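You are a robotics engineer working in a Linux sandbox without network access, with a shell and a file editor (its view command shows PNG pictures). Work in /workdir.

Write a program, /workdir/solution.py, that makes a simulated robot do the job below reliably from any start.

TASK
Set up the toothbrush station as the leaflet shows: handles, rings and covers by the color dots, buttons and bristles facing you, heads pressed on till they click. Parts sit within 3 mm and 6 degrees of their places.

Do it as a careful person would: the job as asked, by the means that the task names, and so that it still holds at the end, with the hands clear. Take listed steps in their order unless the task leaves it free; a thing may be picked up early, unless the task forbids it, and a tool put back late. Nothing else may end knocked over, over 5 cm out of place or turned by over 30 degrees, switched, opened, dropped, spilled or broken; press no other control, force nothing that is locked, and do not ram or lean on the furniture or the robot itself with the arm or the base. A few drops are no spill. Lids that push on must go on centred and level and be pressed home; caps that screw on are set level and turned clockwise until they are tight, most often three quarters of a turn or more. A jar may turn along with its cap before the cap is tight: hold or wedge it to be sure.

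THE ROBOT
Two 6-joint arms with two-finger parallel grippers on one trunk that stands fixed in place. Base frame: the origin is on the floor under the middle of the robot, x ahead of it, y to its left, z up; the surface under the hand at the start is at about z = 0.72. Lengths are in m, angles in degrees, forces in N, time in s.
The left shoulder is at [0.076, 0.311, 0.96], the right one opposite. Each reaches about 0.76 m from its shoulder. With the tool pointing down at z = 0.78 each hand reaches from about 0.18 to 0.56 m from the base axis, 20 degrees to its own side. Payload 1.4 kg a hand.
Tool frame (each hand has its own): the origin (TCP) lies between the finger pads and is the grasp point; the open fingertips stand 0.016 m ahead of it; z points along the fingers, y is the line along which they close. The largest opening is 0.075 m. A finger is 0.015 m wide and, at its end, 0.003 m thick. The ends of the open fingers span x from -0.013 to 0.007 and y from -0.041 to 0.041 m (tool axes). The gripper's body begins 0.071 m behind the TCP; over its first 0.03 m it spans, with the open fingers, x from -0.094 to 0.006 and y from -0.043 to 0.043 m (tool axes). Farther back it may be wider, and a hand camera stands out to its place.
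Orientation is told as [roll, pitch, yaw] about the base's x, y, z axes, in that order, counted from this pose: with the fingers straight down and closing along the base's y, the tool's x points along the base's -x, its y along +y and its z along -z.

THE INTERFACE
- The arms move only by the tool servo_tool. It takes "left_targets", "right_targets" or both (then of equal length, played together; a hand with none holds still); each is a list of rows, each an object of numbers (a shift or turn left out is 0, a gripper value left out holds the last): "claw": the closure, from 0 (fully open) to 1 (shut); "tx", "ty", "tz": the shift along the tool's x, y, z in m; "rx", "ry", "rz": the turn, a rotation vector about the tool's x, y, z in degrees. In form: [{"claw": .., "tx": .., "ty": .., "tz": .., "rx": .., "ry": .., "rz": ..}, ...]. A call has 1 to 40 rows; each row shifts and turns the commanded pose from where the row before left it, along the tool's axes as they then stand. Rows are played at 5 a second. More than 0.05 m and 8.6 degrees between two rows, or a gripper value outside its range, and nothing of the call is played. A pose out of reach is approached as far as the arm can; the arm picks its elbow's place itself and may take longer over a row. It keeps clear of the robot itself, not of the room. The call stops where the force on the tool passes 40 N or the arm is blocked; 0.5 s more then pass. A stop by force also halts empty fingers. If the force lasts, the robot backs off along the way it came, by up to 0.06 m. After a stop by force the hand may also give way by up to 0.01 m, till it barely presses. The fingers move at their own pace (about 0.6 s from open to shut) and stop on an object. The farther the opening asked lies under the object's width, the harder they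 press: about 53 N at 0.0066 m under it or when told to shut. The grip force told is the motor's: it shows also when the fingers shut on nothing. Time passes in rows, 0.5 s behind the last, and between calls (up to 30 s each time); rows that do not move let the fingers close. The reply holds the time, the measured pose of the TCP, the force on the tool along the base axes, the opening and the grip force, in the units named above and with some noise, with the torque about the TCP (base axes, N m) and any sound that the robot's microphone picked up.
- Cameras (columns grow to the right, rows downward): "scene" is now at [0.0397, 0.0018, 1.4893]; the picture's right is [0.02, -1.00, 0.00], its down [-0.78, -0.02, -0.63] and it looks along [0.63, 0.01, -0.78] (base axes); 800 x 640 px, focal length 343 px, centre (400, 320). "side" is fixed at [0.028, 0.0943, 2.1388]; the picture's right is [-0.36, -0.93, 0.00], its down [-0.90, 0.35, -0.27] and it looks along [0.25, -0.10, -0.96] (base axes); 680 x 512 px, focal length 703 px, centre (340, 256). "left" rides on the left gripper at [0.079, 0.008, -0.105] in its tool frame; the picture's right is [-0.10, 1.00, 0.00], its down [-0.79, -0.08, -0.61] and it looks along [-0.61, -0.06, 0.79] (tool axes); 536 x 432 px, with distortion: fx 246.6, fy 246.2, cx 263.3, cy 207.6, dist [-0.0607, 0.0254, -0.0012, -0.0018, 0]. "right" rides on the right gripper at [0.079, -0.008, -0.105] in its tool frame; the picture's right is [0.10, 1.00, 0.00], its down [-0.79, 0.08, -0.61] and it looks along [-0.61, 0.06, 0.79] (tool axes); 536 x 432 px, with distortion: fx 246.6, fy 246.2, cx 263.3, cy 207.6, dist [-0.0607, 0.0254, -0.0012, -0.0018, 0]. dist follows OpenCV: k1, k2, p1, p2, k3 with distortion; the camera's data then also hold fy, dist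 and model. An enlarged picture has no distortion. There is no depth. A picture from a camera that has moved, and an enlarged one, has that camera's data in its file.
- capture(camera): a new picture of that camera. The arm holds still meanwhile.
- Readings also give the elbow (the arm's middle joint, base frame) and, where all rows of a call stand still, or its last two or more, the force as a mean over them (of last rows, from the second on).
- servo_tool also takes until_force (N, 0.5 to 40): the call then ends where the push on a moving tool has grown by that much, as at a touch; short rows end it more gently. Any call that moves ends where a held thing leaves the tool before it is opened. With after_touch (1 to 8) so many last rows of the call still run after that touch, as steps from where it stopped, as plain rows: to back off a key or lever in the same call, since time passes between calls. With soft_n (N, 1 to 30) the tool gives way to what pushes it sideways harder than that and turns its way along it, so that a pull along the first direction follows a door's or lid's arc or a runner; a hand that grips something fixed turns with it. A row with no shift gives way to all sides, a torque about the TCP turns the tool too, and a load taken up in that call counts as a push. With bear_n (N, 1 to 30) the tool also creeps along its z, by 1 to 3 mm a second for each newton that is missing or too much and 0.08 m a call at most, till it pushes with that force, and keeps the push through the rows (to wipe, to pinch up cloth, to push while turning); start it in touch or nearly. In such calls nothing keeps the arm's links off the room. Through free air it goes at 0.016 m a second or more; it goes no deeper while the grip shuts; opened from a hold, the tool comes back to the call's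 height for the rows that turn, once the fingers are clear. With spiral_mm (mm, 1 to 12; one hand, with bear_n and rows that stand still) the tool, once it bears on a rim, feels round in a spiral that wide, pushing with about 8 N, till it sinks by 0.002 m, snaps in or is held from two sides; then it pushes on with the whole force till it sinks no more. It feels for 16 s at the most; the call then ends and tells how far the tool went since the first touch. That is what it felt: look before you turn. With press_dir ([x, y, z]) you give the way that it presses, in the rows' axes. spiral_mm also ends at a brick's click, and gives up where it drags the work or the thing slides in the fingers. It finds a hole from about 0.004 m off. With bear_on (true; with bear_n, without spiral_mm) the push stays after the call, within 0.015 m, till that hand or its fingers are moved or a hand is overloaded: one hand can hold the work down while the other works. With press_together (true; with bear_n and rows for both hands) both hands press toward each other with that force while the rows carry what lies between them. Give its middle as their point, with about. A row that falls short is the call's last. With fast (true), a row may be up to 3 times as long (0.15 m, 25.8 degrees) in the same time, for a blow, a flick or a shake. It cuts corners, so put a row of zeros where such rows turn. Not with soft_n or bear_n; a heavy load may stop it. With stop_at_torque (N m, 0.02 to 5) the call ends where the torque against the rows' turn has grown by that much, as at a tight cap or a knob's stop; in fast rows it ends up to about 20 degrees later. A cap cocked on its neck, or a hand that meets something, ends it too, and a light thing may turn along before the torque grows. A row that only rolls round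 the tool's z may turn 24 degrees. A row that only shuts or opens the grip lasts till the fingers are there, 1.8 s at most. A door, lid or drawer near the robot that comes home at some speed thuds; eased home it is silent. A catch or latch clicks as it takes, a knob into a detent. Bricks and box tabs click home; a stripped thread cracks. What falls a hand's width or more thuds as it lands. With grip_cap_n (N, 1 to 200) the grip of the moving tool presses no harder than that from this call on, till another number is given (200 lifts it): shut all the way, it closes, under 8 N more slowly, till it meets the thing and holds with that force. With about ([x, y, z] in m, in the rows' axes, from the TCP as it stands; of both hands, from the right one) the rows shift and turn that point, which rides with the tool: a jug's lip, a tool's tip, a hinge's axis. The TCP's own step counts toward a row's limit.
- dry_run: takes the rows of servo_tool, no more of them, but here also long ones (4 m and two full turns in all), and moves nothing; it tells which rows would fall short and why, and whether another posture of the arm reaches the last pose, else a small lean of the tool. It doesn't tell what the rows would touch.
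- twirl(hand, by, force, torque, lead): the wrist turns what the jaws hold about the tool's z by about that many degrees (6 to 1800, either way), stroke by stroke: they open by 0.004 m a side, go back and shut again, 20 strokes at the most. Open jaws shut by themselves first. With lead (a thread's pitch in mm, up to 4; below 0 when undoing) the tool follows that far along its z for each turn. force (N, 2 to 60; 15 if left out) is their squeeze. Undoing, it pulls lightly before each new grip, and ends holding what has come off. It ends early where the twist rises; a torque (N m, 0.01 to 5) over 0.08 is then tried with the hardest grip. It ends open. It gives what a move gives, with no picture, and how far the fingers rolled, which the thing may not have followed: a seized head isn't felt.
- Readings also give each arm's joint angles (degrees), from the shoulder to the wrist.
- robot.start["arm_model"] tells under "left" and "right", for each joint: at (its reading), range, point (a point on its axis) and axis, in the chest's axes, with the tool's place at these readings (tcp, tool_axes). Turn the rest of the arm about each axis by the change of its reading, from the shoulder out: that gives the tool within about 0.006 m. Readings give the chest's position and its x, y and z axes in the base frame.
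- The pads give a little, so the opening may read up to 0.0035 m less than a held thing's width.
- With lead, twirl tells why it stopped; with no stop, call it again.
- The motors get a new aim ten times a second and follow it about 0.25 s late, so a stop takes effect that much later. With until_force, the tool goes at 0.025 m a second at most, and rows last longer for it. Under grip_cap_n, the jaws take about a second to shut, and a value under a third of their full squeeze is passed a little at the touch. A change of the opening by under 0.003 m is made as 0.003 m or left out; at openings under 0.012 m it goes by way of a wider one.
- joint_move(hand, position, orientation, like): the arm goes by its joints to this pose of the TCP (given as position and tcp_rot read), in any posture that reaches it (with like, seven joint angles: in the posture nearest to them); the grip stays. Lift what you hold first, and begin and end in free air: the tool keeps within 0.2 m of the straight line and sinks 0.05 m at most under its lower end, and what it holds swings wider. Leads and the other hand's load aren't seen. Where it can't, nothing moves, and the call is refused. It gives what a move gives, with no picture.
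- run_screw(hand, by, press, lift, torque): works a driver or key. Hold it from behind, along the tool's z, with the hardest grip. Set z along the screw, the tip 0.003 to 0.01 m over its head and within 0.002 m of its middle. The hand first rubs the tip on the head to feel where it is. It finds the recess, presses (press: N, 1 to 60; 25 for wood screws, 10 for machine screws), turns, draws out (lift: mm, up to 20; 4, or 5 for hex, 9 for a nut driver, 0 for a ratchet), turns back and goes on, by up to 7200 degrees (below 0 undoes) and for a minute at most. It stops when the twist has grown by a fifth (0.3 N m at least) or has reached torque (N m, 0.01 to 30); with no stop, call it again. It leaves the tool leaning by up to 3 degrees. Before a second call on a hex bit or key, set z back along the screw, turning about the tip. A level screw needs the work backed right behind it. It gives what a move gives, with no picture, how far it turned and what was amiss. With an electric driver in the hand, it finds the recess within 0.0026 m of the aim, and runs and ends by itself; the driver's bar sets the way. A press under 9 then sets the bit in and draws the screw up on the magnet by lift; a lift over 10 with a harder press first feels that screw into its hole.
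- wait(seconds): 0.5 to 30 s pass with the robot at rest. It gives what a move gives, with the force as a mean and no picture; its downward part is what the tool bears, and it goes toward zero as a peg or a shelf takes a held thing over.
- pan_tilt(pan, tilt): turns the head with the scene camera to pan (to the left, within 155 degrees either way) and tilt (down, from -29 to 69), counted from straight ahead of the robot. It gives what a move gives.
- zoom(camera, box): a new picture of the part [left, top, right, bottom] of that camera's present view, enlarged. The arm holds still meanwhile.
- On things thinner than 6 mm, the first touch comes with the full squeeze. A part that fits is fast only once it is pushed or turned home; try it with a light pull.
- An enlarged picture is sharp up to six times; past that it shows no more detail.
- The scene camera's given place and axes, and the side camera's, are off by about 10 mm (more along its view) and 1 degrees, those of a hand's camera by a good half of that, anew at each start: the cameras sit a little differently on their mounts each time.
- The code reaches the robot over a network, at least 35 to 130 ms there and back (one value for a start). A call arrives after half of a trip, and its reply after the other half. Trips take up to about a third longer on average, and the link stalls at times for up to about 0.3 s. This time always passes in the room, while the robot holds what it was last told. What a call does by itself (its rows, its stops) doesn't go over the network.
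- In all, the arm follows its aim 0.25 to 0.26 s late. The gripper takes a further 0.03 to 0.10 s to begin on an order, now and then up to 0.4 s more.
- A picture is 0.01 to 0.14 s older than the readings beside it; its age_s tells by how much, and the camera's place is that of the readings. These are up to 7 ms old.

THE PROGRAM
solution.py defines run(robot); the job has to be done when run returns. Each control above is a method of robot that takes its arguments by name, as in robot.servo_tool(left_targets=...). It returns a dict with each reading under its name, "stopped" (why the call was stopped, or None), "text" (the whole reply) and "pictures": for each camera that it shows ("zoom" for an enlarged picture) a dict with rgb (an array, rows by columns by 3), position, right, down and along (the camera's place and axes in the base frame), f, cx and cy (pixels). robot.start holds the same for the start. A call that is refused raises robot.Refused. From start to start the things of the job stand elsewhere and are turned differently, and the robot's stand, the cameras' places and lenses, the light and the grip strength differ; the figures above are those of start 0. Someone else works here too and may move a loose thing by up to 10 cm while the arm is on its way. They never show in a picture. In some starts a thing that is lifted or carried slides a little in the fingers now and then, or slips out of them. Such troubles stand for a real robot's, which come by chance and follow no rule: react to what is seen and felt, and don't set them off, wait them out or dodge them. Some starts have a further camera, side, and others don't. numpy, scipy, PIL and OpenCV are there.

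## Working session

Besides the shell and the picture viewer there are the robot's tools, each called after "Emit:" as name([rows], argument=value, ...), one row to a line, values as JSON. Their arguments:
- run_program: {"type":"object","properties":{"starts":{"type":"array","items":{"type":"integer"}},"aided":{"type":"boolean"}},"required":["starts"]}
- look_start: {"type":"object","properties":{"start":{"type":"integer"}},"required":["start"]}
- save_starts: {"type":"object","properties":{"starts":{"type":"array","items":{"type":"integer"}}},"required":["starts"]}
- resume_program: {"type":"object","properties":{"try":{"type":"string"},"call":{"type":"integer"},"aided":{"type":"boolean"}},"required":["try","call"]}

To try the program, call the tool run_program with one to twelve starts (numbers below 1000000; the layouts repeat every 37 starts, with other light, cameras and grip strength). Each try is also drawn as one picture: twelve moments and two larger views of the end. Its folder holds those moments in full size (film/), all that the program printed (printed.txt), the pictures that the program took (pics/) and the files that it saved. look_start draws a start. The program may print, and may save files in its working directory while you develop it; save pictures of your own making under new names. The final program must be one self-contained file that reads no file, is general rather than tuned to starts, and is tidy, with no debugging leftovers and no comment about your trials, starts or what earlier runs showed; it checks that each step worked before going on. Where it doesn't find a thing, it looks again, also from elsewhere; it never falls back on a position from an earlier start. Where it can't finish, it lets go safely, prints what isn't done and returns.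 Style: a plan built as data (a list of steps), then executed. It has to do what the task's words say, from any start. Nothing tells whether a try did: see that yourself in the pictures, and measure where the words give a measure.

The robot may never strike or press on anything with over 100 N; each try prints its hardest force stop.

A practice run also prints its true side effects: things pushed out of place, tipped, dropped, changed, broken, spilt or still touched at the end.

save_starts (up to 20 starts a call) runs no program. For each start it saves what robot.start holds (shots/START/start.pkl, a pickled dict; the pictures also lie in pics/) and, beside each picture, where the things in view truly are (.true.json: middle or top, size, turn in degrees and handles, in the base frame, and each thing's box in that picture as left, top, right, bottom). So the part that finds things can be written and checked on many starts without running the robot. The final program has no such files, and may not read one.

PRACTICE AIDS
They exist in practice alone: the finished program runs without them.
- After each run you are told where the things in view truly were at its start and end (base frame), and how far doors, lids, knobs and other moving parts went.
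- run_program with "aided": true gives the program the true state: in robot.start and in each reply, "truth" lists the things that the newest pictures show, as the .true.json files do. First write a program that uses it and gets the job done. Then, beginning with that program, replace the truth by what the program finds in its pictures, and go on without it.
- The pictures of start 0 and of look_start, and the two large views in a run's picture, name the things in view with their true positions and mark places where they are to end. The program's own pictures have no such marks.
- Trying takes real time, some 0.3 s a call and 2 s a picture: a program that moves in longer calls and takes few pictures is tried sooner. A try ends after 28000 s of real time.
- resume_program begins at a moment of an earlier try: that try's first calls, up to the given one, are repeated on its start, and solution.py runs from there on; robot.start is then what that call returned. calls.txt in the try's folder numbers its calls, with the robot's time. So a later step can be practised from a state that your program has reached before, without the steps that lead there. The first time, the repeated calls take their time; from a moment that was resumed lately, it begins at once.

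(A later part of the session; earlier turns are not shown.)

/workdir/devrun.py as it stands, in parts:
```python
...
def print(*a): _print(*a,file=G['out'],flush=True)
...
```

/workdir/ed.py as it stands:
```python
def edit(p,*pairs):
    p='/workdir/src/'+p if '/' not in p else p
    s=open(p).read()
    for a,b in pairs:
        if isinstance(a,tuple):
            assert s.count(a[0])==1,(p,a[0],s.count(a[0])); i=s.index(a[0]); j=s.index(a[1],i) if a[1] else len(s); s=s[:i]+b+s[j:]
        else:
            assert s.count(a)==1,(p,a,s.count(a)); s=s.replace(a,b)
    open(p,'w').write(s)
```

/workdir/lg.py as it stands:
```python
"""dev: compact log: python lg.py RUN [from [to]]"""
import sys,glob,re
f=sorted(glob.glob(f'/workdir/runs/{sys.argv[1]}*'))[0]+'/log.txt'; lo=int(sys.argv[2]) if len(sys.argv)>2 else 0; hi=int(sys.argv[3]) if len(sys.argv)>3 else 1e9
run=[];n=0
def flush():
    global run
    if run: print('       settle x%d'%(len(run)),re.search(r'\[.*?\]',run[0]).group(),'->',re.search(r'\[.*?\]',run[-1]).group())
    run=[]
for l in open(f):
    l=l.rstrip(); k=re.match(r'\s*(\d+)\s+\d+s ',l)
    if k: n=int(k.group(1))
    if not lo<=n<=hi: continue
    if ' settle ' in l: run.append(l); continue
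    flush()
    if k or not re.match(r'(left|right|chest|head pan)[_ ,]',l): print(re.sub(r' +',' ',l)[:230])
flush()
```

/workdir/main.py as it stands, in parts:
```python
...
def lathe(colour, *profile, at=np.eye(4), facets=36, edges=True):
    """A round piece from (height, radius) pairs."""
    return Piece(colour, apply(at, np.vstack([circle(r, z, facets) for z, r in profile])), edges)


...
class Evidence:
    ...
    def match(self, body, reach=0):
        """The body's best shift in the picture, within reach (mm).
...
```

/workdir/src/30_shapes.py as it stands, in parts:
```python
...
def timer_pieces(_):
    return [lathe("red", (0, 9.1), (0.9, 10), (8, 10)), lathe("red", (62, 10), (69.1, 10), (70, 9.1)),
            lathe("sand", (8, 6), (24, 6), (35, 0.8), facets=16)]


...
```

```bash
cd /workdir; python - <<'EOF'
from ed import edit
edit('30_shapes.py',('lathe("sand", (8, 6), (24, 6), (35, 0.8), facets=16)','lathe("sand", (8, 6.65), (20.2, 6.2), (35, 0.8), facets=16)'))
import re,glob,numpy as np,collections
D=collections.defaultdict(list)
for f in glob.glob('runs/02[78]*/log.txt'):
    last={}
    for l in open(f):
        m=re.match(r' *(\d+) +\d+s +look (?:st \S+ )?(?:\w+ )??(handle|ring|head|cover|tube|floss|cup|timer) ([\d.]+)/(\d+)',l)
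        if m and m[1] not in last: last[m[1]]=1; D[m[2]].append(float(m[3]))
for k,v in D.items(): print(k,len(v),np.percentile(v,[0,2,10,50,90]).round(2))
EOF
python lg.py 028_start44 660 780 | cut -c1-170 | grep -v "settle" | head -70
```

```text
handle 379 [0.66 0.78 0.85 0.93 0.97]
ring 339 [0.34 0.64 0.77 0.91 0.97]
head 338 [0.54 0.67 0.73 0.85 0.94]
cover 349 [0.47 0.69 0.79 0.94 1.  ]
floss 184 [0.75 0.8  0.85 0.94 0.98]
tube 85 [0.48 0.61 0.7  0.81 0.89]
cup 95 [0.6  0.71 0.8  0.89 0.95]
timer 89 [0.49 0.52 0.57 0.66 0.78]
 663 809s look pink cover 0.98/108 | tool [-0.1 0.8 -0.2 -0.2 0.0 0.1] pink cover [-0.5 1.2 0.0 -0.0 -0.8 -0.0]
 665 812s look pink cover 0.97/110 | tool [0.0 -0.1 0.2 0.0 -0.0 -0.0] pink cover [-0.2 -0.1 0.2 -0.0 0.0 -0.0]
 667 815s gripped pink cover 24.1 13.2
 669 818s look pink cover 0.96/63 | tool [0.0 0.0 0.0 0.0 0.0 0.0] pink cover [0.0 -0.0 0.1 0.3 -0.2 -0.0]
 669 818s put pink cover 0.7 home [30.7 -31.1 144.1] -15.0
 669 818s travel right 28 5.9
 673 823s look st 1.00/484 pink cover 0.85/92 pink handle 0.93/185 pink ring 0.44/37 pink head 0.93/243 | tool [0.7 0.1 0.3 -0.0 0.1 0.1] pink cover [0.1 -0.1 -0.0 -0.6 -
 678 827s look st 1.00/408 pink cover 0.83/90 pink handle 0.95/177 pink ring 0.51/27 pink head 0.95/193 | tool [0.5 -0.7 -0.4 0.0 0.0 0.1] pink cover [-0.0 -0.0 0.1 0.2 -
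 681 828s look st 1.00/411 pink cover 0.86/90 pink handle 0.95/177 pink ring 0.49/26 pink head 0.94/191 | tool [0.1 -0.3 -0.1 0.1 -0.0 0.1] pink cover [-0.0 -0.1 0.0 -0.1
 681 828s lined up pink cover [0.3 0.1 2.9 -0.0 0.4 -0.3]
 684 830s look st 1.00/409 pink cover 0.83/92 pink handle 0.98/177 pink ring 0.49/19 pink head 0.96/154 | tool [-0.1 0.3 0.1 -0.1 0.0 -0.1] pink cover [0.1 0.3 -0.1 0.6 -
 684 830s lowered pink cover [-0.2 -0.4 -5.7 -0.3 1.2 -0.4]
 685 834s seated pink cover [0.5 0.2 0.2 -0.3 1.2 -0.3] [-1.3, -1.2, -0.3]
 691 839s look st 0.99/388 pink cover 1.00/165 pink handle 0.93/177 pink ring 0.51/25 pink head 0.98/77 | tool [0.4 -0.4 0.1 -0.0 0.0 0.0] pink cover [0.3 0.3 0.2 -0.3 0.
 691 839s placed pink cover [0.4 0.2 0.2 -0.3 0.1 -15.3]
 truth pink bristle cover [0.388, -0.101, 0.923] 134.0 0
 691 839s == saved blue cover
 693 839s GRASP blue cover right cost 47.5 pitch 110 side -15 z 6 open 39 cpu 62
 694 841s travel right 28 12.3
 698 846s look blue cover 0.71/132 | tool [1.0 0.4 -0.0 -0.0 0.2 0.1] blue cover [0.2 -2.6 3.0 -0.6 0.1 0.0]
 701 851s look blue cover 0.47/124 | tool [0.2 0.3 0.4 -0.0 0.0 -0.0] blue cover [-0.3 -0.1 -0.1 0.0 0.0 0.0]
 701 851s look blue cover 0.44/130 | tool [0.4 0.3 -0.7 -0.1 0.1 -0.2] blue cover [0.2 -0.3 1.6 0.3 -0.0 0.1]
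 705 856s gripped blue cover 24.3 12.7
 707 858s look blue cover 0.56/143 | tool [0.0 0.0 0.0 0.0 0.0 0.0] blue cover [-0.4 0.1 -2.0 -0.8 -2.4 -0.0]
 707 858s look blue cover 0.56/143 | tool [0.0 0.0 0.0 0.0 0.0 0.0] blue cover [-0.6 0.1 -2.1 -0.8 -2.5 -0.0]
 707 858s put blue cover 34.9 lying [-75.0 -462.0 -42.0] 15.1
 707 858s travel right 28 23.4
 710 865s look blue cover 0.61/144 | tool [0.0 0.0 0.0 0.0 0.0 0.0] blue cover [-0.0 0.0 -0.0 -0.1 -0.1 -0.0]
 710 865s look blue cover 0.61/144 | tool [0.0 0.0 0.0 0.0 0.0 0.0] blue cover [-0.0 0.0 -0.0 -0.1 -0.1 -0.0]
 711 866s travel right 28 18.0
 722 881s look blue cover 0.69/160 | tool [0.3 0.9 0.3 -0.2 -0.0 0.1] blue cover [-0.2 -0.9 0.7 -0.1 0.3 0.0]
 724 881s GRASP blue cover right cost 7.4 pitch 60 side -15 z 22 open 39 cpu 64
 725 883s travel right 28 12.5
 729 888s look blue cover 0.99/110 | tool [-1.3 0.2 0.8 -0.1 -0.2 0.0] blue cover [-1.4 -0.3 -1.4 -0.0 -0.0 0.0]
 732 893s look blue cover 0.97/110 | tool [-0.3 0.1 -0.2 0.1 -0.0 -0.1] blue cover [-0.0 -0.1 -0.4 0.1 -0.0 0.0]
 734 896s gripped blue cover 24.1 13.6
 736 898s look blue cover 0.96/76 | tool [0.0 0.0 0.0 0.0 0.0 0.0] blue cover [0.6 -0.4 0.5 -0.4 0.2 -0.0]
 736 898s put blue cover 3.0 home [30.0 93.0 144.5] 30.0
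 736 898s travel right 28 13.9
 740 905s look st 1.00/45 blue cover 1.00/76 blue handle 0.00/0 blue head 0.76/104 | tool [1.6 -0.1 0.4 -0.0 0.2 -0.2] blue cover [0.1 0.1 0.0 0.1 -0.0 0.0] blue handle [
 744 908s look st 1.00/36 blue cover 0.97/76 blue handle 0.00/0 blue head 0.80/99 | tool [0.2 -0.2 0.0 0.0 0.0 -0.0] blue cover [-0.0 0.0 -0.0 0.0 -0.0 -0.0] blue handle 
 744 908s lined up blue cover [-0.1 0.2 3.2 0.0 0.1 0.0]
 747 910s look st 1.00/32 blue cover 0.98/76 blue handle 0.00/0 blue head 0.77/65 | tool [-0.2 0.5 -0.1 -0.1 -0.0 -0.0] blue cover [-0.0 0.0 -0.0 0.0 -0.1 -0.0] blue hand
 747 910s lowered blue cover [-0.6 -0.6 -4.2 -0.3 0.8 0.1]
 751 917s seated blue cover [0.8 2.1 0.6 -0.5 0.6 0.2] [-0.3, 0.6, -1.0]
 757 922s look blue cover 1.00/110 blue handle 0.00/0 blue head 0.97/25 | tool [-0.4 0.0 -0.5 -0.0 -0.0 0.0] blue cover [0.6 0.8 1.1 -0.0 0.1 -0.0] blue handle [0.0 0.0 -
 757 922s placed blue cover [0.1 1.0 1.1 -0.1 0.1 30.2]
 truth blue bristle cover [0.386, 0.023, 0.923] 179.0 0
 757 922s == saved yellow cover
 759 922s GRASP yellow cover right cost 2.0 pitch 20 side -15 z 29 open 39 cpu 67
 760 924s travel right 28 14.8
 764 931s look yellow cover 1.00/108 | tool [0.3 -0.1 -0.1 0.0 0.1 -0.0] yellow cover [-0.0 -0.3 -0.1 0.0 -0.1 0.0]
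 766 934s look yellow cover 1.00/109 | tool [0.2 0.2 0.1 -0.0 0.0 -0.0] yellow cover [0.3 -0.3 0.1 0.0 0.1 -0.0]
 769 938s gripped yellow cover 24.1 13.9
 771 940s look yellow cover 0.98/77 | tool [0.0 0.0 0.0 0.0 0.0 0.0] yellow cover [-0.1 -0.1 0.1 -0.2 0.1 -0.0]
 771 940s put yellow cover 0.7 home [30.0 -93.0 144.5] 60.0
 771 940s travel right 28 14.1
 775 945s look st 1.00/309 yellow cover 0.98/123 yellow handle 0.90/179 yellow ring 0.55/34 yellow head 0.93/261 | tool [0.4 -0.6 -0.5 -0.1 -0.0 0.1] yellow cover [0.1 -0
```

```bash
cd /workdir; python lg.py 028_start44 590 664 | cut -c1-200 | grep -v "settle" | head -60
```

```text
 590 727s look st 0.99/587 pink head 0.74/211 pink handle 0.87/250 pink ring 0.84/86 | tool [-0.1 -0.1 -0.0 0.0 -0.0 -0.0] pink head [-0.1 -0.0 0.0 -0.1 0.0 -0.0] pink handle [0.1 -0.0 0.0 0.2 0.0 -0.
 590 727s lowered pink head [-0.7 -0.6 -3.8 -0.5 0.9 -0.1]
 591 729s seated pink head [1.2 1.4 5.1 -0.3 0.3 0.0] [3.0, 1.2, 2.1]
 592 730s press 3 [3.4, 2.6, 8.7] [29.0 -30.7 111.9]
 593 732s press 7 [2.5, 1.7, 10.8] [28.2 -30.6 110.6]
 594 733s press 10 [0.5, 0.0, 13.8] [28.2 -31.7 109.4]
 595 734s EVENT heard: snap stopped: None widths 0.0239 0.0135
 595 734s press 13 [0.3, 0.8, 14.8] [26.9 -31.9 105.2] snap
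 602 742s look st 0.98/542 pink head 0.94/300 pink handle 0.93/218 pink ring 0.55/37 | tool [-0.2 -0.7 0.3 0.1 0.0 0.2] pink head [0.1 -0.1 -0.1 -0.8 0.7 0.1] pink handle [-0.0 -0.0 0.0 -0.0 0.0 0.0]
 602 742s placed pink head [0.1 -0.1 -0.1 -0.8 0.7 0.2]
 602 742s == saved check
 602 742s travel right 28 8.7
 605 748s review green handle 79.1 [0.0 0.2 -0.0 0.0 0.0 0.6]
 605 748s askew green handle 0.9 -0.8
 606 748s review yellow handle 87.7 [0.3 -0.0 -0.1 0.1 -0.0 -0.8]
 606 748s askew yellow handle 1.5 -0.3
 607 748s review pink handle 88.3 [0.1 0.2 -0.0 0.1 0.0 -0.0]
 607 748s askew pink handle 0.5 -0.2
 608 748s review blue handle 73.8 [0.7 0.6 0.0 0.1 -0.2 1.0]
 608 748s askew blue handle 1.3 -1.2
HEADS green ? (handle 1.0; believed 1 1); blue ? (handle 1.0; believed 1 1); pink ? (handle 1.0; believed 0 -0); yellow ? (handle 0.0; believed 1 -1)
 612 748s == saved pink cover
 614 748s GRASP pink cover left cost 3.4 pitch 30 side 15 z 28 open 39 cpu 57
 615 750s travel left 28 22.2
 619 755s look pink cover 0.78/100 | tool [1.7 0.4 0.4 -0.1 0.2 0.1] pink cover [1.3 1.3 0.3 -0.0 -0.0 0.0]
 622 759s look pink cover 0.72/94 | tool [0.5 0.0 0.1 -0.0 0.1 0.0] pink cover [0.3 0.3 0.2 -0.0 -0.0 0.0]
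 627 766s gripped pink cover 24.1 13.9
 629 768s look pink cover 0.78/82 | tool [0.0 0.0 0.0 0.0 0.0 0.0] pink cover [-0.1 -0.0 0.2 0.1 -0.2 0.0]
 629 768s put pink cover 0.7 home [30.0 -31.0 144.5] -75.0
 629 768s travel left 28 14.0
 633 775s look st 1.00/320 pink cover 0.98/121 pink handle 0.93/178 pink ring 0.36/19 pink head 0.86/249 | tool [0.8 0.9 -0.3 -0.5 0.2 0.2] pink cover [-0.1 -0.1 0.1 -0.2 -0.3 0.0] pink handle [-0.2 -
 637 778s look st 1.00/316 pink cover 0.94/122 pink handle 0.92/176 pink ring 0.36/19 pink head 0.92/198 | tool [-0.2 -0.8 0.1 0.0 -0.0 0.1] pink cover [0.1 0.0 -0.0 0.1 -0.1 0.0] pink handle [-0.0 0.
 641 781s look st 1.00/316 pink cover 0.98/122 pink handle 0.92/176 pink ring 0.55/19 pink head 0.91/200 | tool [0.2 0.4 -0.2 -0.1 0.0 0.0] pink cover [-0.1 -0.0 0.0 0.0 0.1 0.0] pink handle [0.0 0.0 
 641 781s lined up pink cover [-0.2 0.4 2.1 0.2 0.0 0.7]
 644 783s look st 1.00/273 pink cover 0.97/123 pink handle 0.93/176 pink ring 0.45/19 pink head 0.92/171 | tool [0.1 -0.7 0.2 0.1 0.0 0.1] pink cover [0.2 0.1 -0.0 0.1 -0.4 -0.0] pink handle [0.0 0.0 
 644 783s lowered pink cover [-0.5 0.3 -3.8 0.0 0.3 0.8]
 648 790s seated pink cover [5.6 1.9 1.4 0.5 -0.9 0.4] [1.4, -1.1, 1.0]
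 654 795s look st 1.00/341 pink cover 0.57/153 pink handle 0.95/176 pink ring 0.39/19 pink head 0.84/81 | tool [-0.8 0.1 0.3 0.1 -0.2 -0.1] pink cover [-0.9 0.3 1.6 2.0 0.1 0.0] pink handle [-0.0 0.0 
 654 795s look st 1.00/341 pink cover 0.99/152 pink handle 0.96/177 pink ring 0.45/19 pink head 1.00/81 | tool [-0.2 -0.3 0.9 -0.1 -0.0 0.1] pink cover [-0.3 2.0 0.8 11.8 -2.4 0.0] pink handle [0.2 0.
 654 795s placed pink cover [1.8 0.8 0.8 8.5 -9.7 -74.3]
 truth pink bristle cover [0.386, -0.1, 0.922] 75.0 12
 656 795s GRASP pink cover right cost 4.0 pitch 20 side 75 z 23 open 39 cpu 60
 656 795s travel left 28 3.9
 659 803s travel right 28 21.7
 663 809s look pink cover 0.98/108 | tool [-0.1 0.8 -0.2 -0.2 0.0 0.1] pink cover [-0.5 1.2 0.0 -0.0 -0.8 -0.0]
```

```bash
cd /workdir; cat build.py; cat src/10_geometry.py src/20_pieces.py src/25_solids.py
```

```text
"""dev: joins src/*.py into main.py; final.py is the same without the notes"""
import glob,re
s=''.join(open(f).read() for f in sorted(glob.glob('/workdir/src/*.py'))).rstrip()+'\n'
open('/workdir/main.py','w').write(s)
s=re.sub(r'def note\(.*?\n\n\n','',s,flags=re.S,count=1)
s=re.sub(r'(?m)^ *note\(.*\n','',s)
assert 'note(' not in s
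open('/workdir/final.py','w').write(s); compile(s,'final.py','exec')
"""Sets up the toothbrush station with two arms and their cameras.

Lengths are in mm, angles in degrees, forces in N.  Poses are 4x4 matrices in the
station's frame: origin in the middle of its top, x away from the robot, z up.
"""
from contextlib import contextmanager, suppress
from dataclasses import dataclass
from functools import partial
from itertools import groupby, product

import cv2
import numpy as np
from scipy.optimize import linear_sum_assignment
from scipy.sparse.csgraph import dijkstra
from scipy.spatial import ConvexHull

cv2.setNumThreads(1)


def note(*_, **__): pass


class Trouble(Exception):
    """An action did not work out; its step may be tried again."""


# ---------------------------------------------------------------- rigid motions

X, Y, Z = np.eye(3)


def pose(rotation=np.eye(3), position=(0, 0, 0)):
    rotation, position = np.asarray(rotation), np.asarray(position)
    result = np.zeros(np.broadcast_shapes(rotation.shape[:-2], position.shape[:-1]) + (4, 4))
    result[..., :3, :3] = rotation
    result[..., :3, 3] = position
    result[..., 3, 3] = 1
    return result


def shift(x=0.0, y=0.0, z=0.0):
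    return pose(position=np.stack(np.broadcast_arrays(x, y, z), -1))


def turn(axis, degrees):
    """Rotation about a unit axis; an array of angles gives an array of poses."""
    angle = np.radians(degrees)[..., None, None]
    skew = np.array([[0, -axis[2], axis[1]], [axis[2], 0, -axis[0]], [-axis[1], axis[0], 0]])
    return pose(np.eye(3) + np.sin(angle) * skew + (1 - np.cos(angle)) * (skew @ skew))


def inverse(m):
    back = np.swapaxes(m[..., :3, :3], -1, -2)
    return pose(back, -(back @ m[..., :3, 3:])[..., 0])


def apply(m, points):
    points = np.asarray(points, float)
    if points.ndim == 1:
        return m[..., :3, :3] @ points + m[..., :3, 3]
    return points @ np.swapaxes(m[..., :3, :3], -1, -2) + m[..., None, :3, 3]


def from_twist(twist):
    """Pose of a shift followed by a rotation vector in degrees."""
    return pose(cv2.Rodrigues(np.radians(twist[3:]))[0], twist[:3])


def to_twist(m):
    r = m[:3, :3]
    vector = np.array([r[2, 1] - r[1, 2], r[0, 2] - r[2, 0], r[1, 0] - r[0, 1]]) / 2
    sine, cosine = norm(vector), (np.trace(r) - 1) / 2
    if cosine < -0.9:
        vector = cv2.Rodrigues(r.copy())[0][:, 0]
    elif sine > 1e-12:
        vector *= np.arctan2(sine, cosine) / sine
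    return np.r_[m[:3, 3], np.degrees(vector)]


def norm(v):
    return np.sqrt(np.sum(np.square(v), -1))


def unit(v):
    return v / np.maximum(norm(v), 1e-12)[..., None]


def angle_between(a, b):
    return np.degrees(np.arccos(np.clip(np.sum(unit(a) * unit(b), -1), -1, 1)))


def heading_of(m):
    return np.degrees(np.arctan2(m[1, 0] - m[0, 1], m[0, 0] + m[1, 1]))


def wrap(degrees, period=360):
    return (degrees + period / 2) % period - period / 2


def between(a, b, share):
    return a @ from_twist(to_twist(inverse(a) @ b) * share)


def swing(source, target):
    """The least rotation that takes one direction to another."""
    return turn(unit(np.cross(source, target)), angle_between(source, target))


# ---------------------------------------------------------------- arm kinematics

SIDES = {"left": 1, "right": -1}
SHOULDER = np.array([60.0, 300.0, 960.0])
SHOULDER_OFFSET, UPPER_ARM, FOREARM, ELBOW_OFFSET, WRIST = 20.0, 264.0, 245.0, 60.0, 74.4
TOOL = np.array([44.0, 0.0, 165.9])
JOINT_RANGE = np.array([[-148, 173], [-88, 118], [2, 175], [-88, 88], [2, 178], [-118, 118]])
FINGERS_DOWN = turn(Y, 180)


def link_poses(side, joints):
    """Poses of the six links and the tool in the robot's base frame."""
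    q = np.moveaxis(np.asarray(joints, float), -1, 0)
    links = [shift(*SHOULDER * (1, side, 1)) @ turn(Z, -side * q[0])]
    for step in (shift(x=SHOULDER_OFFSET) @ turn(Y, q[1]),
                 shift(z=UPPER_ARM) @ turn(Y, q[2]),
                 shift(-ELBOW_OFFSET, 0, FOREARM) @ turn(Y, q[3]),
                 shift(z=WRIST) @ turn(X, -side * (q[4] - 90)),
                 turn(Z, -side * q[5]),
                 shift(*TOOL)):
        links.append(links[-1] @ step)
    return links


def solve_joints(side, tool):
    """Joint angles for tool poses in the base frame; NaN where the arm is too short."""
    wrist = apply(tool, -TOOL) - SHOULDER * (1, side, 1)
    yaw = np.arctan2(wrist[..., 1], wrist[..., 0])
    r = turn(Z, -np.degrees(yaw)) @ tool
    sway = np.arcsin(np.clip(-r[..., 1, 2], -1, 1))
    pitch = np.arctan2(r[..., 0, 2], r[..., 2, 2]) % (2 * np.pi)
    roll = np.arctan2(r[..., 1, 0], r[..., 1, 1])
    out = norm(wrist[..., :2]) - SHOULDER_OFFSET - WRIST * np.sin(pitch)
    up = wrist[..., 2] - WRIST * np.cos(pitch)
    forearm = np.hypot(FOREARM, ELBOW_OFFSET)
    cosine = (out ** 2 + up ** 2 - UPPER_ARM ** 2 - forearm ** 2) / (2 * UPPER_ARM * forearm)
    bend = np.where(abs(cosine) <= 1, np.arccos(np.clip(cosine, -1, 1)), np.nan)
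    lift = np.arctan2(out, up) - np.arctan2(forearm * np.sin(bend), UPPER_ARM + forearm * np.cos(bend))
    elbow = bend + np.arctan2(ELBOW_OFFSET, FOREARM)
    return np.degrees(np.stack([-side * yaw, lift, elbow, pitch - lift - elbow,
                                np.pi / 2 - side * sway, -side * roll], -1))


def joint_margin(joints):
    """Degrees left to the nearest joint limit."""
    margin = np.minimum(joints - JOINT_RANGE[:, 0], JOINT_RANGE[:, 1] - joints).min(-1)
    return np.nan_to_num(margin, nan=-99.0)


def aimed(heading=0.0, pitch=0.0, roll=0.0):
    """Tool orientation: fingers down, then leaned by pitch toward the heading."""
    return turn(Z, heading) @ turn(Y, np.negative(pitch)) @ FINGERS_DOWN @ turn(Z, roll)


# ---------------------------------------------------------------- models for seeing

class Piece:
    """A convex bit of one colour, or a flat mark facing one way.

    Pieces without edges are never fitted; they only hide what lies behind them.
    """

    def __init__(self, colour, points, edges=True, facing=None):
        self.colour, self.edges, self.facing = colour, edges, facing
        self.points = np.asarray(points, float)
        self.planes = np.unique(ConvexHull(self.points).equations.round(4), axis=0)
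        self.centre = (self.points.min(0) + self.points.max(0)) / 2
        self.radius = norm(self.points - self.centre).max()

    def entry(self, eye, rays):
        """Distance along each unit ray at which it enters the piece; inf on a miss."""
        depth = np.full(len(rays), np.inf)
        along = rays @ (self.centre - eye)
        near = np.flatnonzero(norm(self.centre - eye) ** 2 - along ** 2 < self.radius ** 2)
        if len(near):
            slope = rays[near] @ self.planes[:, :3].T + 1e-12
            cut = -(self.planes[:, :3] @ eye + self.planes[:, 3]) / slope
            enter = np.where(slope < 0, cut, 0).max(1)
            leave = np.where(slope > 0, cut, np.inf).min(1)
            depth[near] = np.where((0 < enter) & (enter < leave), enter, np.inf)
        return depth

    def shows(self, eye):
        return self.facing is None or unit(eye - self.centre) @ self.facing > 0.1

    def rim(self, eye):
        """Indices of the corners on the outline as seen from the eye, in order."""
        ahead = -self.planes[np.argmax(self.planes[:, :3] @ eye + self.planes[:, 3]), :3]
        right = unit(np.cross(ahead, np.eye(3)[np.argmin(abs(ahead))]))
        flat = (self.points - eye) @ np.c_[right, np.cross(ahead, right), ahead]
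        flat = flat[:, :2] / np.maximum(flat[:, 2:], 1e-6)
        return cv2.convexHull((flat - flat.mean(0)).astype(np.float32), returnPoints=False)[:, 0]


def circle(radius, z, facets=36):
    angle = np.arange(facets) * 2 * np.pi / facets
    return np.c_[radius * np.cos(angle), radius * np.sin(angle), np.full(facets, z)]


def lathe(colour, *profile, at=np.eye(4), facets=36, edges=True):
    """A round piece from (height, radius) pairs."""
    return Piece(colour, apply(at, np.vstack([circle(r, z, facets) for z, r in profile])), edges)


def mark(colour, outline, at):
    points = np.vstack([outline, outline + 0.05 * Z])
    return Piece(colour, apply(at, points), facing=at[:3, 2])


def disc(colour, radius, at):
    return mark(colour, circle(radius, 0), at)


def corners(xs, ys, zs):
    return np.array([(x, y, z) for x in xs for y in ys for z in zs], float)


def block(colour, xs, ys, zs, edges=True):
    return Piece(colour, corners(xs, ys, zs), edges)


class Frame:
    """A pose relative to a parent, how sure it is, and the pieces and solids that ride on it."""

    def __init__(self, local=np.eye(4), parent=None, pieces=(), solids=()):
        self.local, self.parent = local.copy(), parent
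        self.pieces, self.solids = list(pieces), list(solids)
        self.covariance = np.zeros((6, 6))

    def chain(self):
        return [self] + (self.parent.chain() if self.parent else [])

    def world(self):
        return self.parent.world() @ self.local if self.parent else self.local

    def points(self):
        return apply(self.world(), np.vstack([piece.points for piece in self.pieces]))

    def placed_solids(self):
        return [solid.moved(self.world()) for solid in self.solids]

    def attach(self, parent):
        world = self.world()
        self.parent = parent
        self.local = inverse(parent.world()) @ world if parent else world

    def doubt(self, shifts, turns, axes=None, about=(0, 0, 0)):
        """Add uncertainty, given along world axes (or others) about a point of the frame."""
        axes = np.eye(3) if axes is None else axes[:3, :3]
        back = self.world()[:3, :3].T @ axes
        lever = np.radians(np.cross(about, back.T).T)
        spread = np.block([[back, lever], [np.zeros((3, 3)), back]])
        spread = spread * np.r_[np.broadcast_to(shifts, 3), np.broadcast_to(turns, 3)]
        self.covariance = self.covariance + spread @ spread.T

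    def reset(self, local, shifts, turns, **where):
        self.local, self.covariance = local.copy(), np.zeros((6, 6))
        self.doubt(shifts, turns, **where)


# ---------------------------------------------------------------- models for keeping clear

FAR = 40.0


@dataclass
class Solid:
    """A box with rounded upright edges.  Slack says how much nearer than usual one may come."""

    at: np.ndarray
    half: np.ndarray
    rounding: float = 0.0
    slack: float = 0.0

    def moved(self, by):
        return Solid(by @ self.at, self.half, self.rounding, self.slack)

    def distance(self, points):
        over = abs((points - self.at[:3, 3]) @ self.at[:3, :3]) - self.half
        x, y, z = over[..., 0] + self.rounding, over[..., 1] + self.rounding, over[..., 2]
        flat = np.hypot(np.maximum(x, 0), np.maximum(y, 0)) + np.minimum(np.maximum(x, y), 0) - self.rounding
        return np.hypot(np.maximum(flat, 0), np.maximum(z, 0)) + np.minimum(np.maximum(flat, z), 0)

    def balls(self):
        """Balls (x, y, z, radius) that stand in for the solid when it is carried."""
        radius = self.half.min()
        spans = [np.linspace(radius - half, half - radius, 1 + int(np.ceil(3 * (half - radius) / max(radius, 4))))
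                 for half in self.half]
        core = corners(*spans)
        rim = circle(1, 0, 12)[:, :2] * self.half[:2] if self.rounding else corners((-1, 1), (-1, 0, 1), (0,))[:, :2] * self.half[:2]
        ends = np.vstack([np.c_[rim, np.full(len(rim), z)] for z in (-self.half[2], self.half[2])])
        return np.c_[apply(self.at, np.vstack([core, ends])), np.r_[np.full(len(core), radius), np.zeros(len(ends))]]


def box(xs, ys, zs, rounding=0.0, slack=0.0):
    spans = np.array([xs, ys, zs], float)
    return Solid(pose(position=spans.mean(1)), abs(spans[:, 1] - spans[:, 0]) / 2, rounding, slack)


def rod(radius, low, high, slack=0.0):
    return box((-radius, radius), (-radius, radius), (low, high), radius, slack)


def ball_row(start, end, radius, gap=None):
    count = 1 + int(np.ceil(norm(np.subtract(end, start)) / (gap or radius)))
    return np.c_[np.linspace(start, end, count), np.full(count, radius)]


def in_bunches(balls, size=8):
    """Balls grouped with their neighbours, so that most can be ruled out at once."""
    if len(balls) <= size:
        return np.resize(balls, (1, size, 4))
    ordered = balls[np.argsort(balls[:, np.argmax(np.ptp(balls[:, :3], axis=0))])]
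    half = size * max(1, round(len(balls) / size / 2))
    return np.vstack([in_bunches(ordered[:half], size), in_bunches(ordered[half:], size)])


def clearance(placed, solids):
    """Least gap, up to FAR, between the solids and bunches of balls, for each of their poses.

    placed lists pairs of poses (n, 4, 4) and the bunches (m, k, 4) that ride on them.
    """
    gap = np.full(len(placed[0][0]), FAR)
    for poses, bunches in placed:
        middles = bunches[..., :3].mean(1)
        bounds = (norm(bunches[..., :3] - middles[:, None]) + bunches[..., 3]).max(1)
        middle = middles.mean(0)
        bound = (norm(middles - middle) + bounds).max()
        centres, middles = apply(poses, middle), apply(poses, middles)
        for solid in solids:
            near = np.flatnonzero(solid.distance(centres) - bound + solid.slack < gap)
            if len(near):
                row, bunch = np.nonzero(solid.distance(middles[near]) - bounds + solid.slack < gap[near, None])
                points = apply(poses[near[row]], bunches[bunch, :, :3])
                np.minimum.at(gap, near[row], (solid.distance(points) - bunches[bunch, :, 3]).min(1) + solid.slack)
    return gap
```

```bash
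cd /workdir; cat src/50_arm.py src/55_routes.py
```

```text
# ---------------------------------------------------------------- one arm

ROW_SHIFT, ROW_TURN, ROWS_PER_CALL = 48.0, 8.2, 40
LEVERS = np.radians([430, 450, 380, 260, 200, 110])     # mm at the hand for a degree of each joint
STIFFNESS = np.radians([80, 80, 80, 10, 10, 10]) * 1000     # N mm per degree

HIDDEN_GIVE = 0.1       # what a joint yields beyond its reading, as a share of its command's lead

# Friction holds a joint still while its command lies within a band, in degrees.  The band widens
# and sags with the lever of the hand's weight about the joint.
HAND_WEIGHT_AT = np.array([-30, 0, -100])
FRICTION = np.array([0.47, 0.0, 0.78, 0.82, 0.88, 0.76])
FRICTION_PER_LEVER = np.array([0, 3.25, 1.3, 4.3, 4.3, 4.3]) / 1000
SAG_PER_LEVER = np.array([0, 0.5, 0.6, 0.4, 0.4, 0.4]) / 1000

# A one-row pulse of its command moves a joint by a share of what lies somewhat beyond that band.
PULSE_EXTRA = np.array([0.06, 0.12, 0.15, 0.24, 0.3, 0.29])
PULSE_SHARE = np.array([0.44, 0.75, 0.63, 0.46, 0.48, 0.53])
PULSE_SCATTER = np.array([0.16, 0.35, 0.25, 0.11, 0.08, 0.06])

# What the readings leave out: the base's shift and turn, lasting and passing joint offsets.
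ERROR_SIZES = np.array([14, 14, 14, 0.8, 0.8, 1.2] + [0.6, 0.6, 0.6, 3, 3, 3] + [0.25, 0.25, 0.25, 0.5, 0.5, 0.4])
PASSING = slice(12, 18)


def camera_pose(picture):
    axes = np.c_[picture["right"], picture["down"], picture["along"]]
    left, _, right = np.linalg.svd(axes)
    return pose(left @ right, 1000 * np.asarray(picture["position"]))


def tool_reading(reply, name):
    roll, pitch, yaw = reply[name + "_tcp_rot"]
    place = shift(*1000 * np.asarray(reply[name + "_position"]))
    return place @ turn(Z, yaw) @ turn(Y, pitch) @ turn(X, roll) @ FINGERS_DOWN


def span(a, b):
    """Roughly how far the hand travels between two postures."""
    return norm((a - b) * LEVERS)


class Arm:
    """Where an arm truly is, as far as pictures have shown, and how to make it go elsewhere."""

    def __init__(self, robot, name):
        self.robot, self.name, self.side = robot, name, SIDES[name]
        self.base = np.eye(4)
        self.error, self.covariance = np.zeros(len(ERROR_SIZES)), np.diag(ERROR_SIZES ** 2)
        self.lag, self.pulse_lag = np.zeros((2, 6)), np.array([-PULSE_EXTRA, PULSE_EXTRA])
        self.links = [Frame(pieces=pieces) for pieces in link_pieces()]
        self.tool = self.links[-1]
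        self.fingers = [Frame(parent=self.tool, pieces=finger_pieces(side)) for side in (1, -1)]
        self.link_bunches = {link: in_bunches(balls) for link, balls in link_balls(self.side).items()}
        self.finger_bunches = [in_bunches(finger_balls(side)) for side in (1, -1)]
        self.held, self.way_back, self.sounds = None, None, []
        self.command = tool_reading(robot.start, name)
        self.joints = solve_joints(self.side, self.command)
        self.absorb(robot.start)
        self.lens = robot.capture(camera=name)["pictures"][name]
        self.camera = Frame(inverse(self.reading) @ camera_pose(self.lens), self.tool)

    def links_at(self, joints, error=None):
        error = self.error if error is None else error
        base = from_twist(error[:6]) @ self.base
        return [base @ link for link in link_poses(self.side, joints + error[6:12] + error[PASSING])]

    def tool_at(self, joints, error=None):
        return self.links_at(joints, error)[-1]

    def joints_for(self, tool):
        base = from_twist(self.error[:6]) @ self.base
        return solve_joints(self.side, inverse(base) @ tool) - self.error[6:12] - self.error[PASSING]

    def error_slope(self):
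        back = inverse(self.tool_at(self.joints))
        return np.array([to_twist(back @ self.tool_at(self.joints, self.error + step)) * 100
                         for step in np.eye(len(self.error)) / 100]).T

    def refresh(self):
        for frame, link in zip(self.links, self.links_at(self.joints)):
            frame.local = link
        for finger, side in zip(self.fingers, (1, -1)):
            finger.local = shift(y=side * self.opening / 2)
        slope = self.error_slope()
        self.tool.covariance = slope @ self.covariance @ slope.T

    def absorb(self, reply):
        """Take in new readings; the farther the arm went, the less its passing errors are known."""
        self.reply = reply
        self.sounds.append(reply.get("heard") or "")
        self.reading = tool_reading(reply, self.name)
        self.opening = 1000 * reply[self.name + "_grip_width"]
        before, self.joints = self.joints, solve_joints(self.side, self.reading)
        kept = np.ones(len(self.error))
        kept[PASSING] = np.exp(-0.01 - span(before, self.joints) / 500)
        self.error = self.error * kept
        self.covariance = self.covariance * np.outer(kept, kept) + np.diag((1 - kept ** 2) * ERROR_SIZES ** 2)
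        self.refresh()

    def learn(self):
        """Take what a fit has found out about the tool's pose into the arm's errors."""
        slope = self.error_slope()
        before = slope @ self.covariance @ slope.T
        gain = self.covariance @ slope.T @ np.linalg.inv(before)
        for _ in range(3):
            self.error = self.error + gain @ to_twist(inverse(self.tool_at(self.joints)) @ self.tool.local)
        self.covariance = self.covariance - gain @ (before - self.tool.covariance) @ gain.T
        self.refresh()

    def rows_to(self, targets):
        rows, last = [], self.command
        for target in targets:
            step = to_twist(inverse(last) @ target)
            count = int(max(norm(step[:3]) / ROW_SHIFT, norm(step[3:]) / ROW_TURN)) + 1
            stops = [between(last, target, share) for share in np.linspace(0, 1, count + 1)]
            for start, end in zip(stops, stops[1:]):
                values = to_twist(inverse(start) @ end) / (1000, 1000, 1000, 1, 1, 1)
                rows.append((dict(zip(("tx", "ty", "tz", "rx", "ry", "rz"), values.tolist())), end))
            last = target
        return rows

    def play(self, commands, opening=None, **options):
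        """Send a list of joint commands, one for each row."""
        rows = self.rows_to(link_poses(self.side, commands)[-1])
        if opening is not None:
            rows[0][0]["claw"] = float(np.clip(1 - opening / WIDEST, 0, 1))
        calls = -(-len(rows) // ROWS_PER_CALL)
        for indices in np.array_split(np.arange(len(rows)), calls):
            try:
                reply = self.robot.servo_tool(**{self.name + "_targets": [rows[i][0] for i in indices]}, **options)
                self.command = rows[indices[-1]][1]
                self.absorb(reply)
                reasons = [reply["stopped"]] + [reply[key] for key in reply if "out of reach" in key]
            except self.robot.Refused as refusal:
                reasons = [f"refused, {refusal}"]
            if any(reasons):
                self.relax()
                raise Trouble(f"the {self.name} arm stopped: {next(filter(None, reasons))}")

    def relax(self, stopped=True):
        """Command the arm to be where it is.  A stop has done nearly that, should this be refused."""
        here = self.reading
        if stopped:
            self.command = here
        position, orientation, like = (self.reply[f"{self.name}_{key}"] for key in ("position", "tcp_rot", "joint angles"))
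        with suppress(self.robot.Refused):
            self.absorb(self.robot.joint_move(hand=self.name, position=position, orientation=orientation, like=like))
            self.command = here

    def commanded(self):
        return solve_joints(self.side, self.command)

    def levers(self, joints, point):
        """How far a point of the tool rises for a radian of each joint."""
        tools = link_poses(self.side, joints[..., None, :] + np.eye(7, 6) / 100)[-1]
        heights = apply(tools, point)[..., 2]
        return np.degrees(heights[..., :6] - heights[..., 6:]) * 100

    def band(self, joints):
        """The least and the greatest lead of their commands at which the joints stand still."""
        levers = self.levers(joints, HAND_WEIGHT_AT)
        middle, half = SAG_PER_LEVER * levers, FRICTION + FRICTION_PER_LEVER * abs(levers)
        if self.held is not None:
            centre = apply(self.held.local, Z * self.held.kind.height / 2)
            middle += self.held.kind.weight * self.levers(joints, centre) / STIFFNESS
        return np.array([middle - half + self.lag[0], middle + half + self.lag[1]])

    def neutral(self, joints):
        return joints + self.band(joints).mean(0)

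    def rest(self):
        self.play([self.neutral(self.joints)] * 2)

    def grip(self, opening, **options):
        self.play([self.commanded()], opening, **options)

    def follow(self, path, free=False):
        """Go through postures, one a row, leading each joint by as much as it trails.

        How much that is, is learned from the moves that end in free air.
        """
        steps = np.diff(np.vstack([self.joints, path]), axis=0)
        forward, band = (1 + np.tanh(steps / 0.04)) / 2, self.band(path)
        leading = path + band[0] * (1 - forward) + band[1] * forward
        commands = np.vstack([leading, leading[-1], self.neutral(path[-1])])
        self.play(np.where(steps.any(0), commands, self.commanded()))
        note("data", "follow", self, steps[-4:], leading[-1], path[-1], free)
        sure = free & (abs(steps[-4:].sum(0)) > 1.2)
        for way, moved in enumerate((steps[-1] < -0.1, steps[-1] > 0.1)):
            self.lag[way] += 0.15 * (sure & moved) * np.clip(path[-1] - self.joints, -0.4, 0.4)

    def nudge(self, change):
        """Move some joints by up to a degree, by a pulse of their command."""
        before, chosen, ways = self.joints, change != 0, ((change > 0).astype(int), np.arange(6))
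        pulse = before + (self.band(before) + self.pulse_lag)[ways] + change / PULSE_SHARE
        after = self.neutral(before + change)
        self.play(np.where(chosen, [pulse, after, after], self.commanded()))
        note("data", "nudge", self, before, pulse, change)
        self.pulse_lag[ways] += chosen * np.clip(0.35 * (before + change - self.joints) / PULSE_SHARE, -0.25, 0.25)
        self.pulse_lag = np.clip(self.pulse_lag, -1.5, 1.5)

    def motions(self, local):
        """The twist of a frame on the tool, in its own axes, for a degree of each joint."""
        back = inverse(self.tool_at(self.joints) @ local)
        return np.array([to_twist(back @ moved @ local) * 100 for moved in self.tool_at(self.joints + np.eye(6) / 100)]).T

    def settle(self, local, goal, weights, rounds=6):
        """Bring a frame on the tool to a goal, by nudging the joints that spoil least.

        The weights (6x6) turn the frame's offset from the goal into errors that may be up to 1.
        Returns how many nudges it took.
        """
        for done in range(rounds):
            errors = weights @ to_twist(inverse(goal) @ self.tool.world() @ local)
            slope, options = weights @ self.motions(local), []
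            for chosen in product((0, 1), repeat=6):
                columns = slope * chosen
                change = -np.linalg.solve(columns.T @ columns + 0.2 * np.eye(6), columns.T @ errors)
                left = np.r_[errors + slope @ change, 0.4 * change, (columns * PULSE_SCATTER).ravel()]
                options.append((left @ left + 0.03 * sum(chosen), change))
            expected, change = min(options, key=lambda option: option[0])
            note("settle", errors, change)
            if errors @ errors < max(1, 1.25 * expected):
                return done
            self.nudge(change / max(1, abs(change).max()))
        return rounds

    def sink(self, local, level):
        """Lower a frame on the tool to a level by the shoulder alone, which keeps it on a known arc."""
        for extra in (0.1, 0.4, 0.7):
            missing = (self.tool.world() @ local)[2, 3] - level
            if missing > 1.2:
                change = extra - missing / np.radians(self.levers(self.joints, local[:3, 3])[1])
                self.follow(self.joints + np.outer(np.linspace(0, change, 4)[1:], np.eye(6)[1]))

    def pushing(self, joints, local, force):
        """The command that makes a frame on the tool, in a posture, push along its own -z with a force."""
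        lead = -(1 + HIDDEN_GIVE) * force * np.degrees(self.motions(local)[2]) / STIFFNESS
        low, high = self.band(joints)
        return joints + (low + high) / 2 + (high - low) / 2 * np.tanh(2 * lead) + lead

    def load(self):
        if self.held is not None:
            return in_bunches(np.vstack([solid.moved(self.held.local).balls() for solid in self.held.solids]))

    def gaps(self, joints, solids, opening=None, load=None):
        """How near the arm, and what it carries (bunches in the tool's frame), come to the solids."""
        links = self.links_at(np.nan_to_num(joints))
        half = np.asarray(self.opening if opening is None else opening) / 2
        placed = [(links[link], bunches) for link, bunches in self.link_bunches.items()]
        placed += [(links[-1] @ shift(y=side * half), bunches) for side, bunches in zip((1, -1), self.finger_bunches)]
        if load is not None:
            placed.append((links[-1], load))
        return clearance(placed, solids)

    def sight(self, tools, solids):
        """How near the solids come to the camera's line of sight to the fingers, for poses of the tool."""
        eye = self.camera.local[:3, 3]
        return clearance([(tools, in_bunches(ball_row(0.2 * eye, 0.85 * eye, 6)))], solids)

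    def trunk(self):
        """The robot's own body, as this arm has to keep clear of it."""
        solids = [box((-300, 162), (-424, 424), (500, 853), slack=-5), box((-300, 30), (-70, 70), (850, 1600))]
        solids += [rod(62, 850, 1000).moved(shift(62, 300 * side)) for side in (1, -1)]
        return [solid.moved(from_twist(self.error[:6]) @ self.base) for solid in solids]

    def solids(self):
        """The arm as an obstacle for the other one."""
        boxes = [(link, *np.c_[piece.points.min(0), piece.points.max(0)])
                 for link in self.links for piece in link.pieces]
        boxes += [(self.tool, (-70, 8), (-60, 60), (-62, 16)), (self.tool, (66, 110), (-28, 28), (-142, -98))]
        return [box(xs, ys, zs, slack=-8).moved(link.world()) for link, xs, ys, zs in boxes]


# ---------------------------------------------------------------- routes

def joint_line(start, end, step=6.0):
    return np.linspace(start, end, 2 + int(span(start, end) / step))


def tool_line(arm, start, end, step=3.0):
    """Postures that carry the tool straight from one pose to another."""
    twist = to_twist(inverse(start) @ end)
    count = 2 + int((norm(twist[:3]) + 2 * norm(twist[3:])) / step)
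    return arm.joints_for(np.array([start @ from_twist(twist * share) for share in np.linspace(0, 1, count)]))


def paced(path, gaps, top_speed=45.0):
    """One posture a row along a finely divided path: slow near things and at the ends."""
    steps = span(path[1:], path[:-1]) + 1e-9
    gone = np.r_[0, np.cumsum(steps)]
    speed = np.clip(4 + 1.2 * gaps, 5, top_speed)
    speed[[0, -1]] = np.minimum(speed[[0, -1]], (8, 4))
    speed = np.sqrt((speed[:, None] ** 2 + 16 * abs(gone[:, None] - gone)).min(0))
    rows = np.r_[0, np.cumsum(steps * 2 / (speed[1:] + speed[:-1]))]
    at = np.linspace(0, rows[-1], int(rows[-1]) + 2)[1:]
    return np.array([np.interp(at, rows, column) for column in path.T]).T


def clear_stretches(starts, ends, is_clear):
    """Each straight line between postures as far as it is clear, and whether that is all of it."""
    lines = [joint_line(start, end) for start, end in zip(starts, ends)]
    flags = np.split(is_clear(np.vstack(lines)), np.cumsum([len(line) for line in lines])[:-1])
    return [line[:np.argmin(np.r_[clear, False])] for line, clear in zip(lines, flags)], np.array([clear.all() for clear in flags])


def branch_out(arm, tree, is_clear, random, count=40):
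    """Add ways to a tree of ways: from their tips mostly upward and back along the fingers."""
    ways = [tree[index] for index in random.integers(len(tree), size=count)]
    tips = np.array([way[-1] for way in ways])
    up, back = random.uniform(0, 1, (2, count)) ** 2 * 160
    aside = random.normal(0, 1, (2, count)) * random.uniform(0, 70, count)
    targets = arm.joints_for(shift(*aside, up) @ arm.tool_at(tips) @ shift(z=-back))
    targets = np.where(np.isnan(targets), tips, targets) + random.normal(0, 12, (count, 6)) * (random.uniform(size=(count, 1)) < 0.3)
    stretches, _ = clear_stretches(tips, np.clip(targets, JOINT_RANGE[:, 0] + 3, JOINT_RANGE[:, 1] - 3), is_clear)
    new = [way + [stretch[-2]] for way, stretch in zip(ways, stretches) if len(stretch) > 4]
    tree += new
    return new


def shortened(way, is_clear):
    """The shortest clear path through some of the corners of a way and the middles of its legs."""
    nodes = np.vstack([way[0], *(np.linspace(a, b, 3)[1:] for a, b in zip(way, way[1:]))])
    first, second = np.triu_indices(len(nodes), 1)
    usable = clear_stretches(nodes[first], nodes[second], is_clear)[1] | (second - first == 1)
    costs = np.zeros((len(nodes), len(nodes)))
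    costs[first, second] = usable * (span(nodes[first], nodes[second]) + 40)
    previous, stops = dijkstra(costs, indices=0, return_predecessors=True)[1], [len(nodes) - 1]
    while stops[0]:
        stops.insert(0, previous[stops[0]])
    return np.vstack([joint_line(nodes[a], nodes[b]) for a, b in zip(stops, stops[1:])])


def find_route(arm, goal, gaps, wanted, rounds, random):
    """A finely divided path to a posture that keeps the wanted gap, or None.

    gaps rates postures.  Near its ends the path may be as tight as they are.
    """
    ends = np.array([arm.joints, goal])
    end_gaps = gaps(ends)

    def is_clear(postures):
        away = span(postures[:, None], ends)
        return gaps(postures) >= np.minimum(wanted, (end_gaps - 1.5 + 0.12 * np.maximum(away - 20, 0)).min(1))

    if is_clear(joint_line(*ends)).all():
        return joint_line(*ends)
    trees = [[[end]] for end in ends]
    for _ in range(rounds):
        forth, back = (branch_out(arm, tree, is_clear, random) + tree[:1] for tree in trees)
        pairs = [(a, trees[1][index]) for a in forth for index in random.integers(len(trees[1]), size=1)]
        pairs += [(min(trees[0], key=lambda a: span(a[-1], b[-1])), b) for b in back]
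        _, joined = clear_stretches([a[-1] for a, _ in pairs], [b[-1] for _, b in pairs], is_clear)
        ways = [np.array(a + b[::-1]) for (a, b), clear in zip(pairs, joined) if clear]
        if ways:
            return shortened(min(ways, key=lambda way: span(way[1:], way[:-1]).sum()), is_clear)
    return None
```

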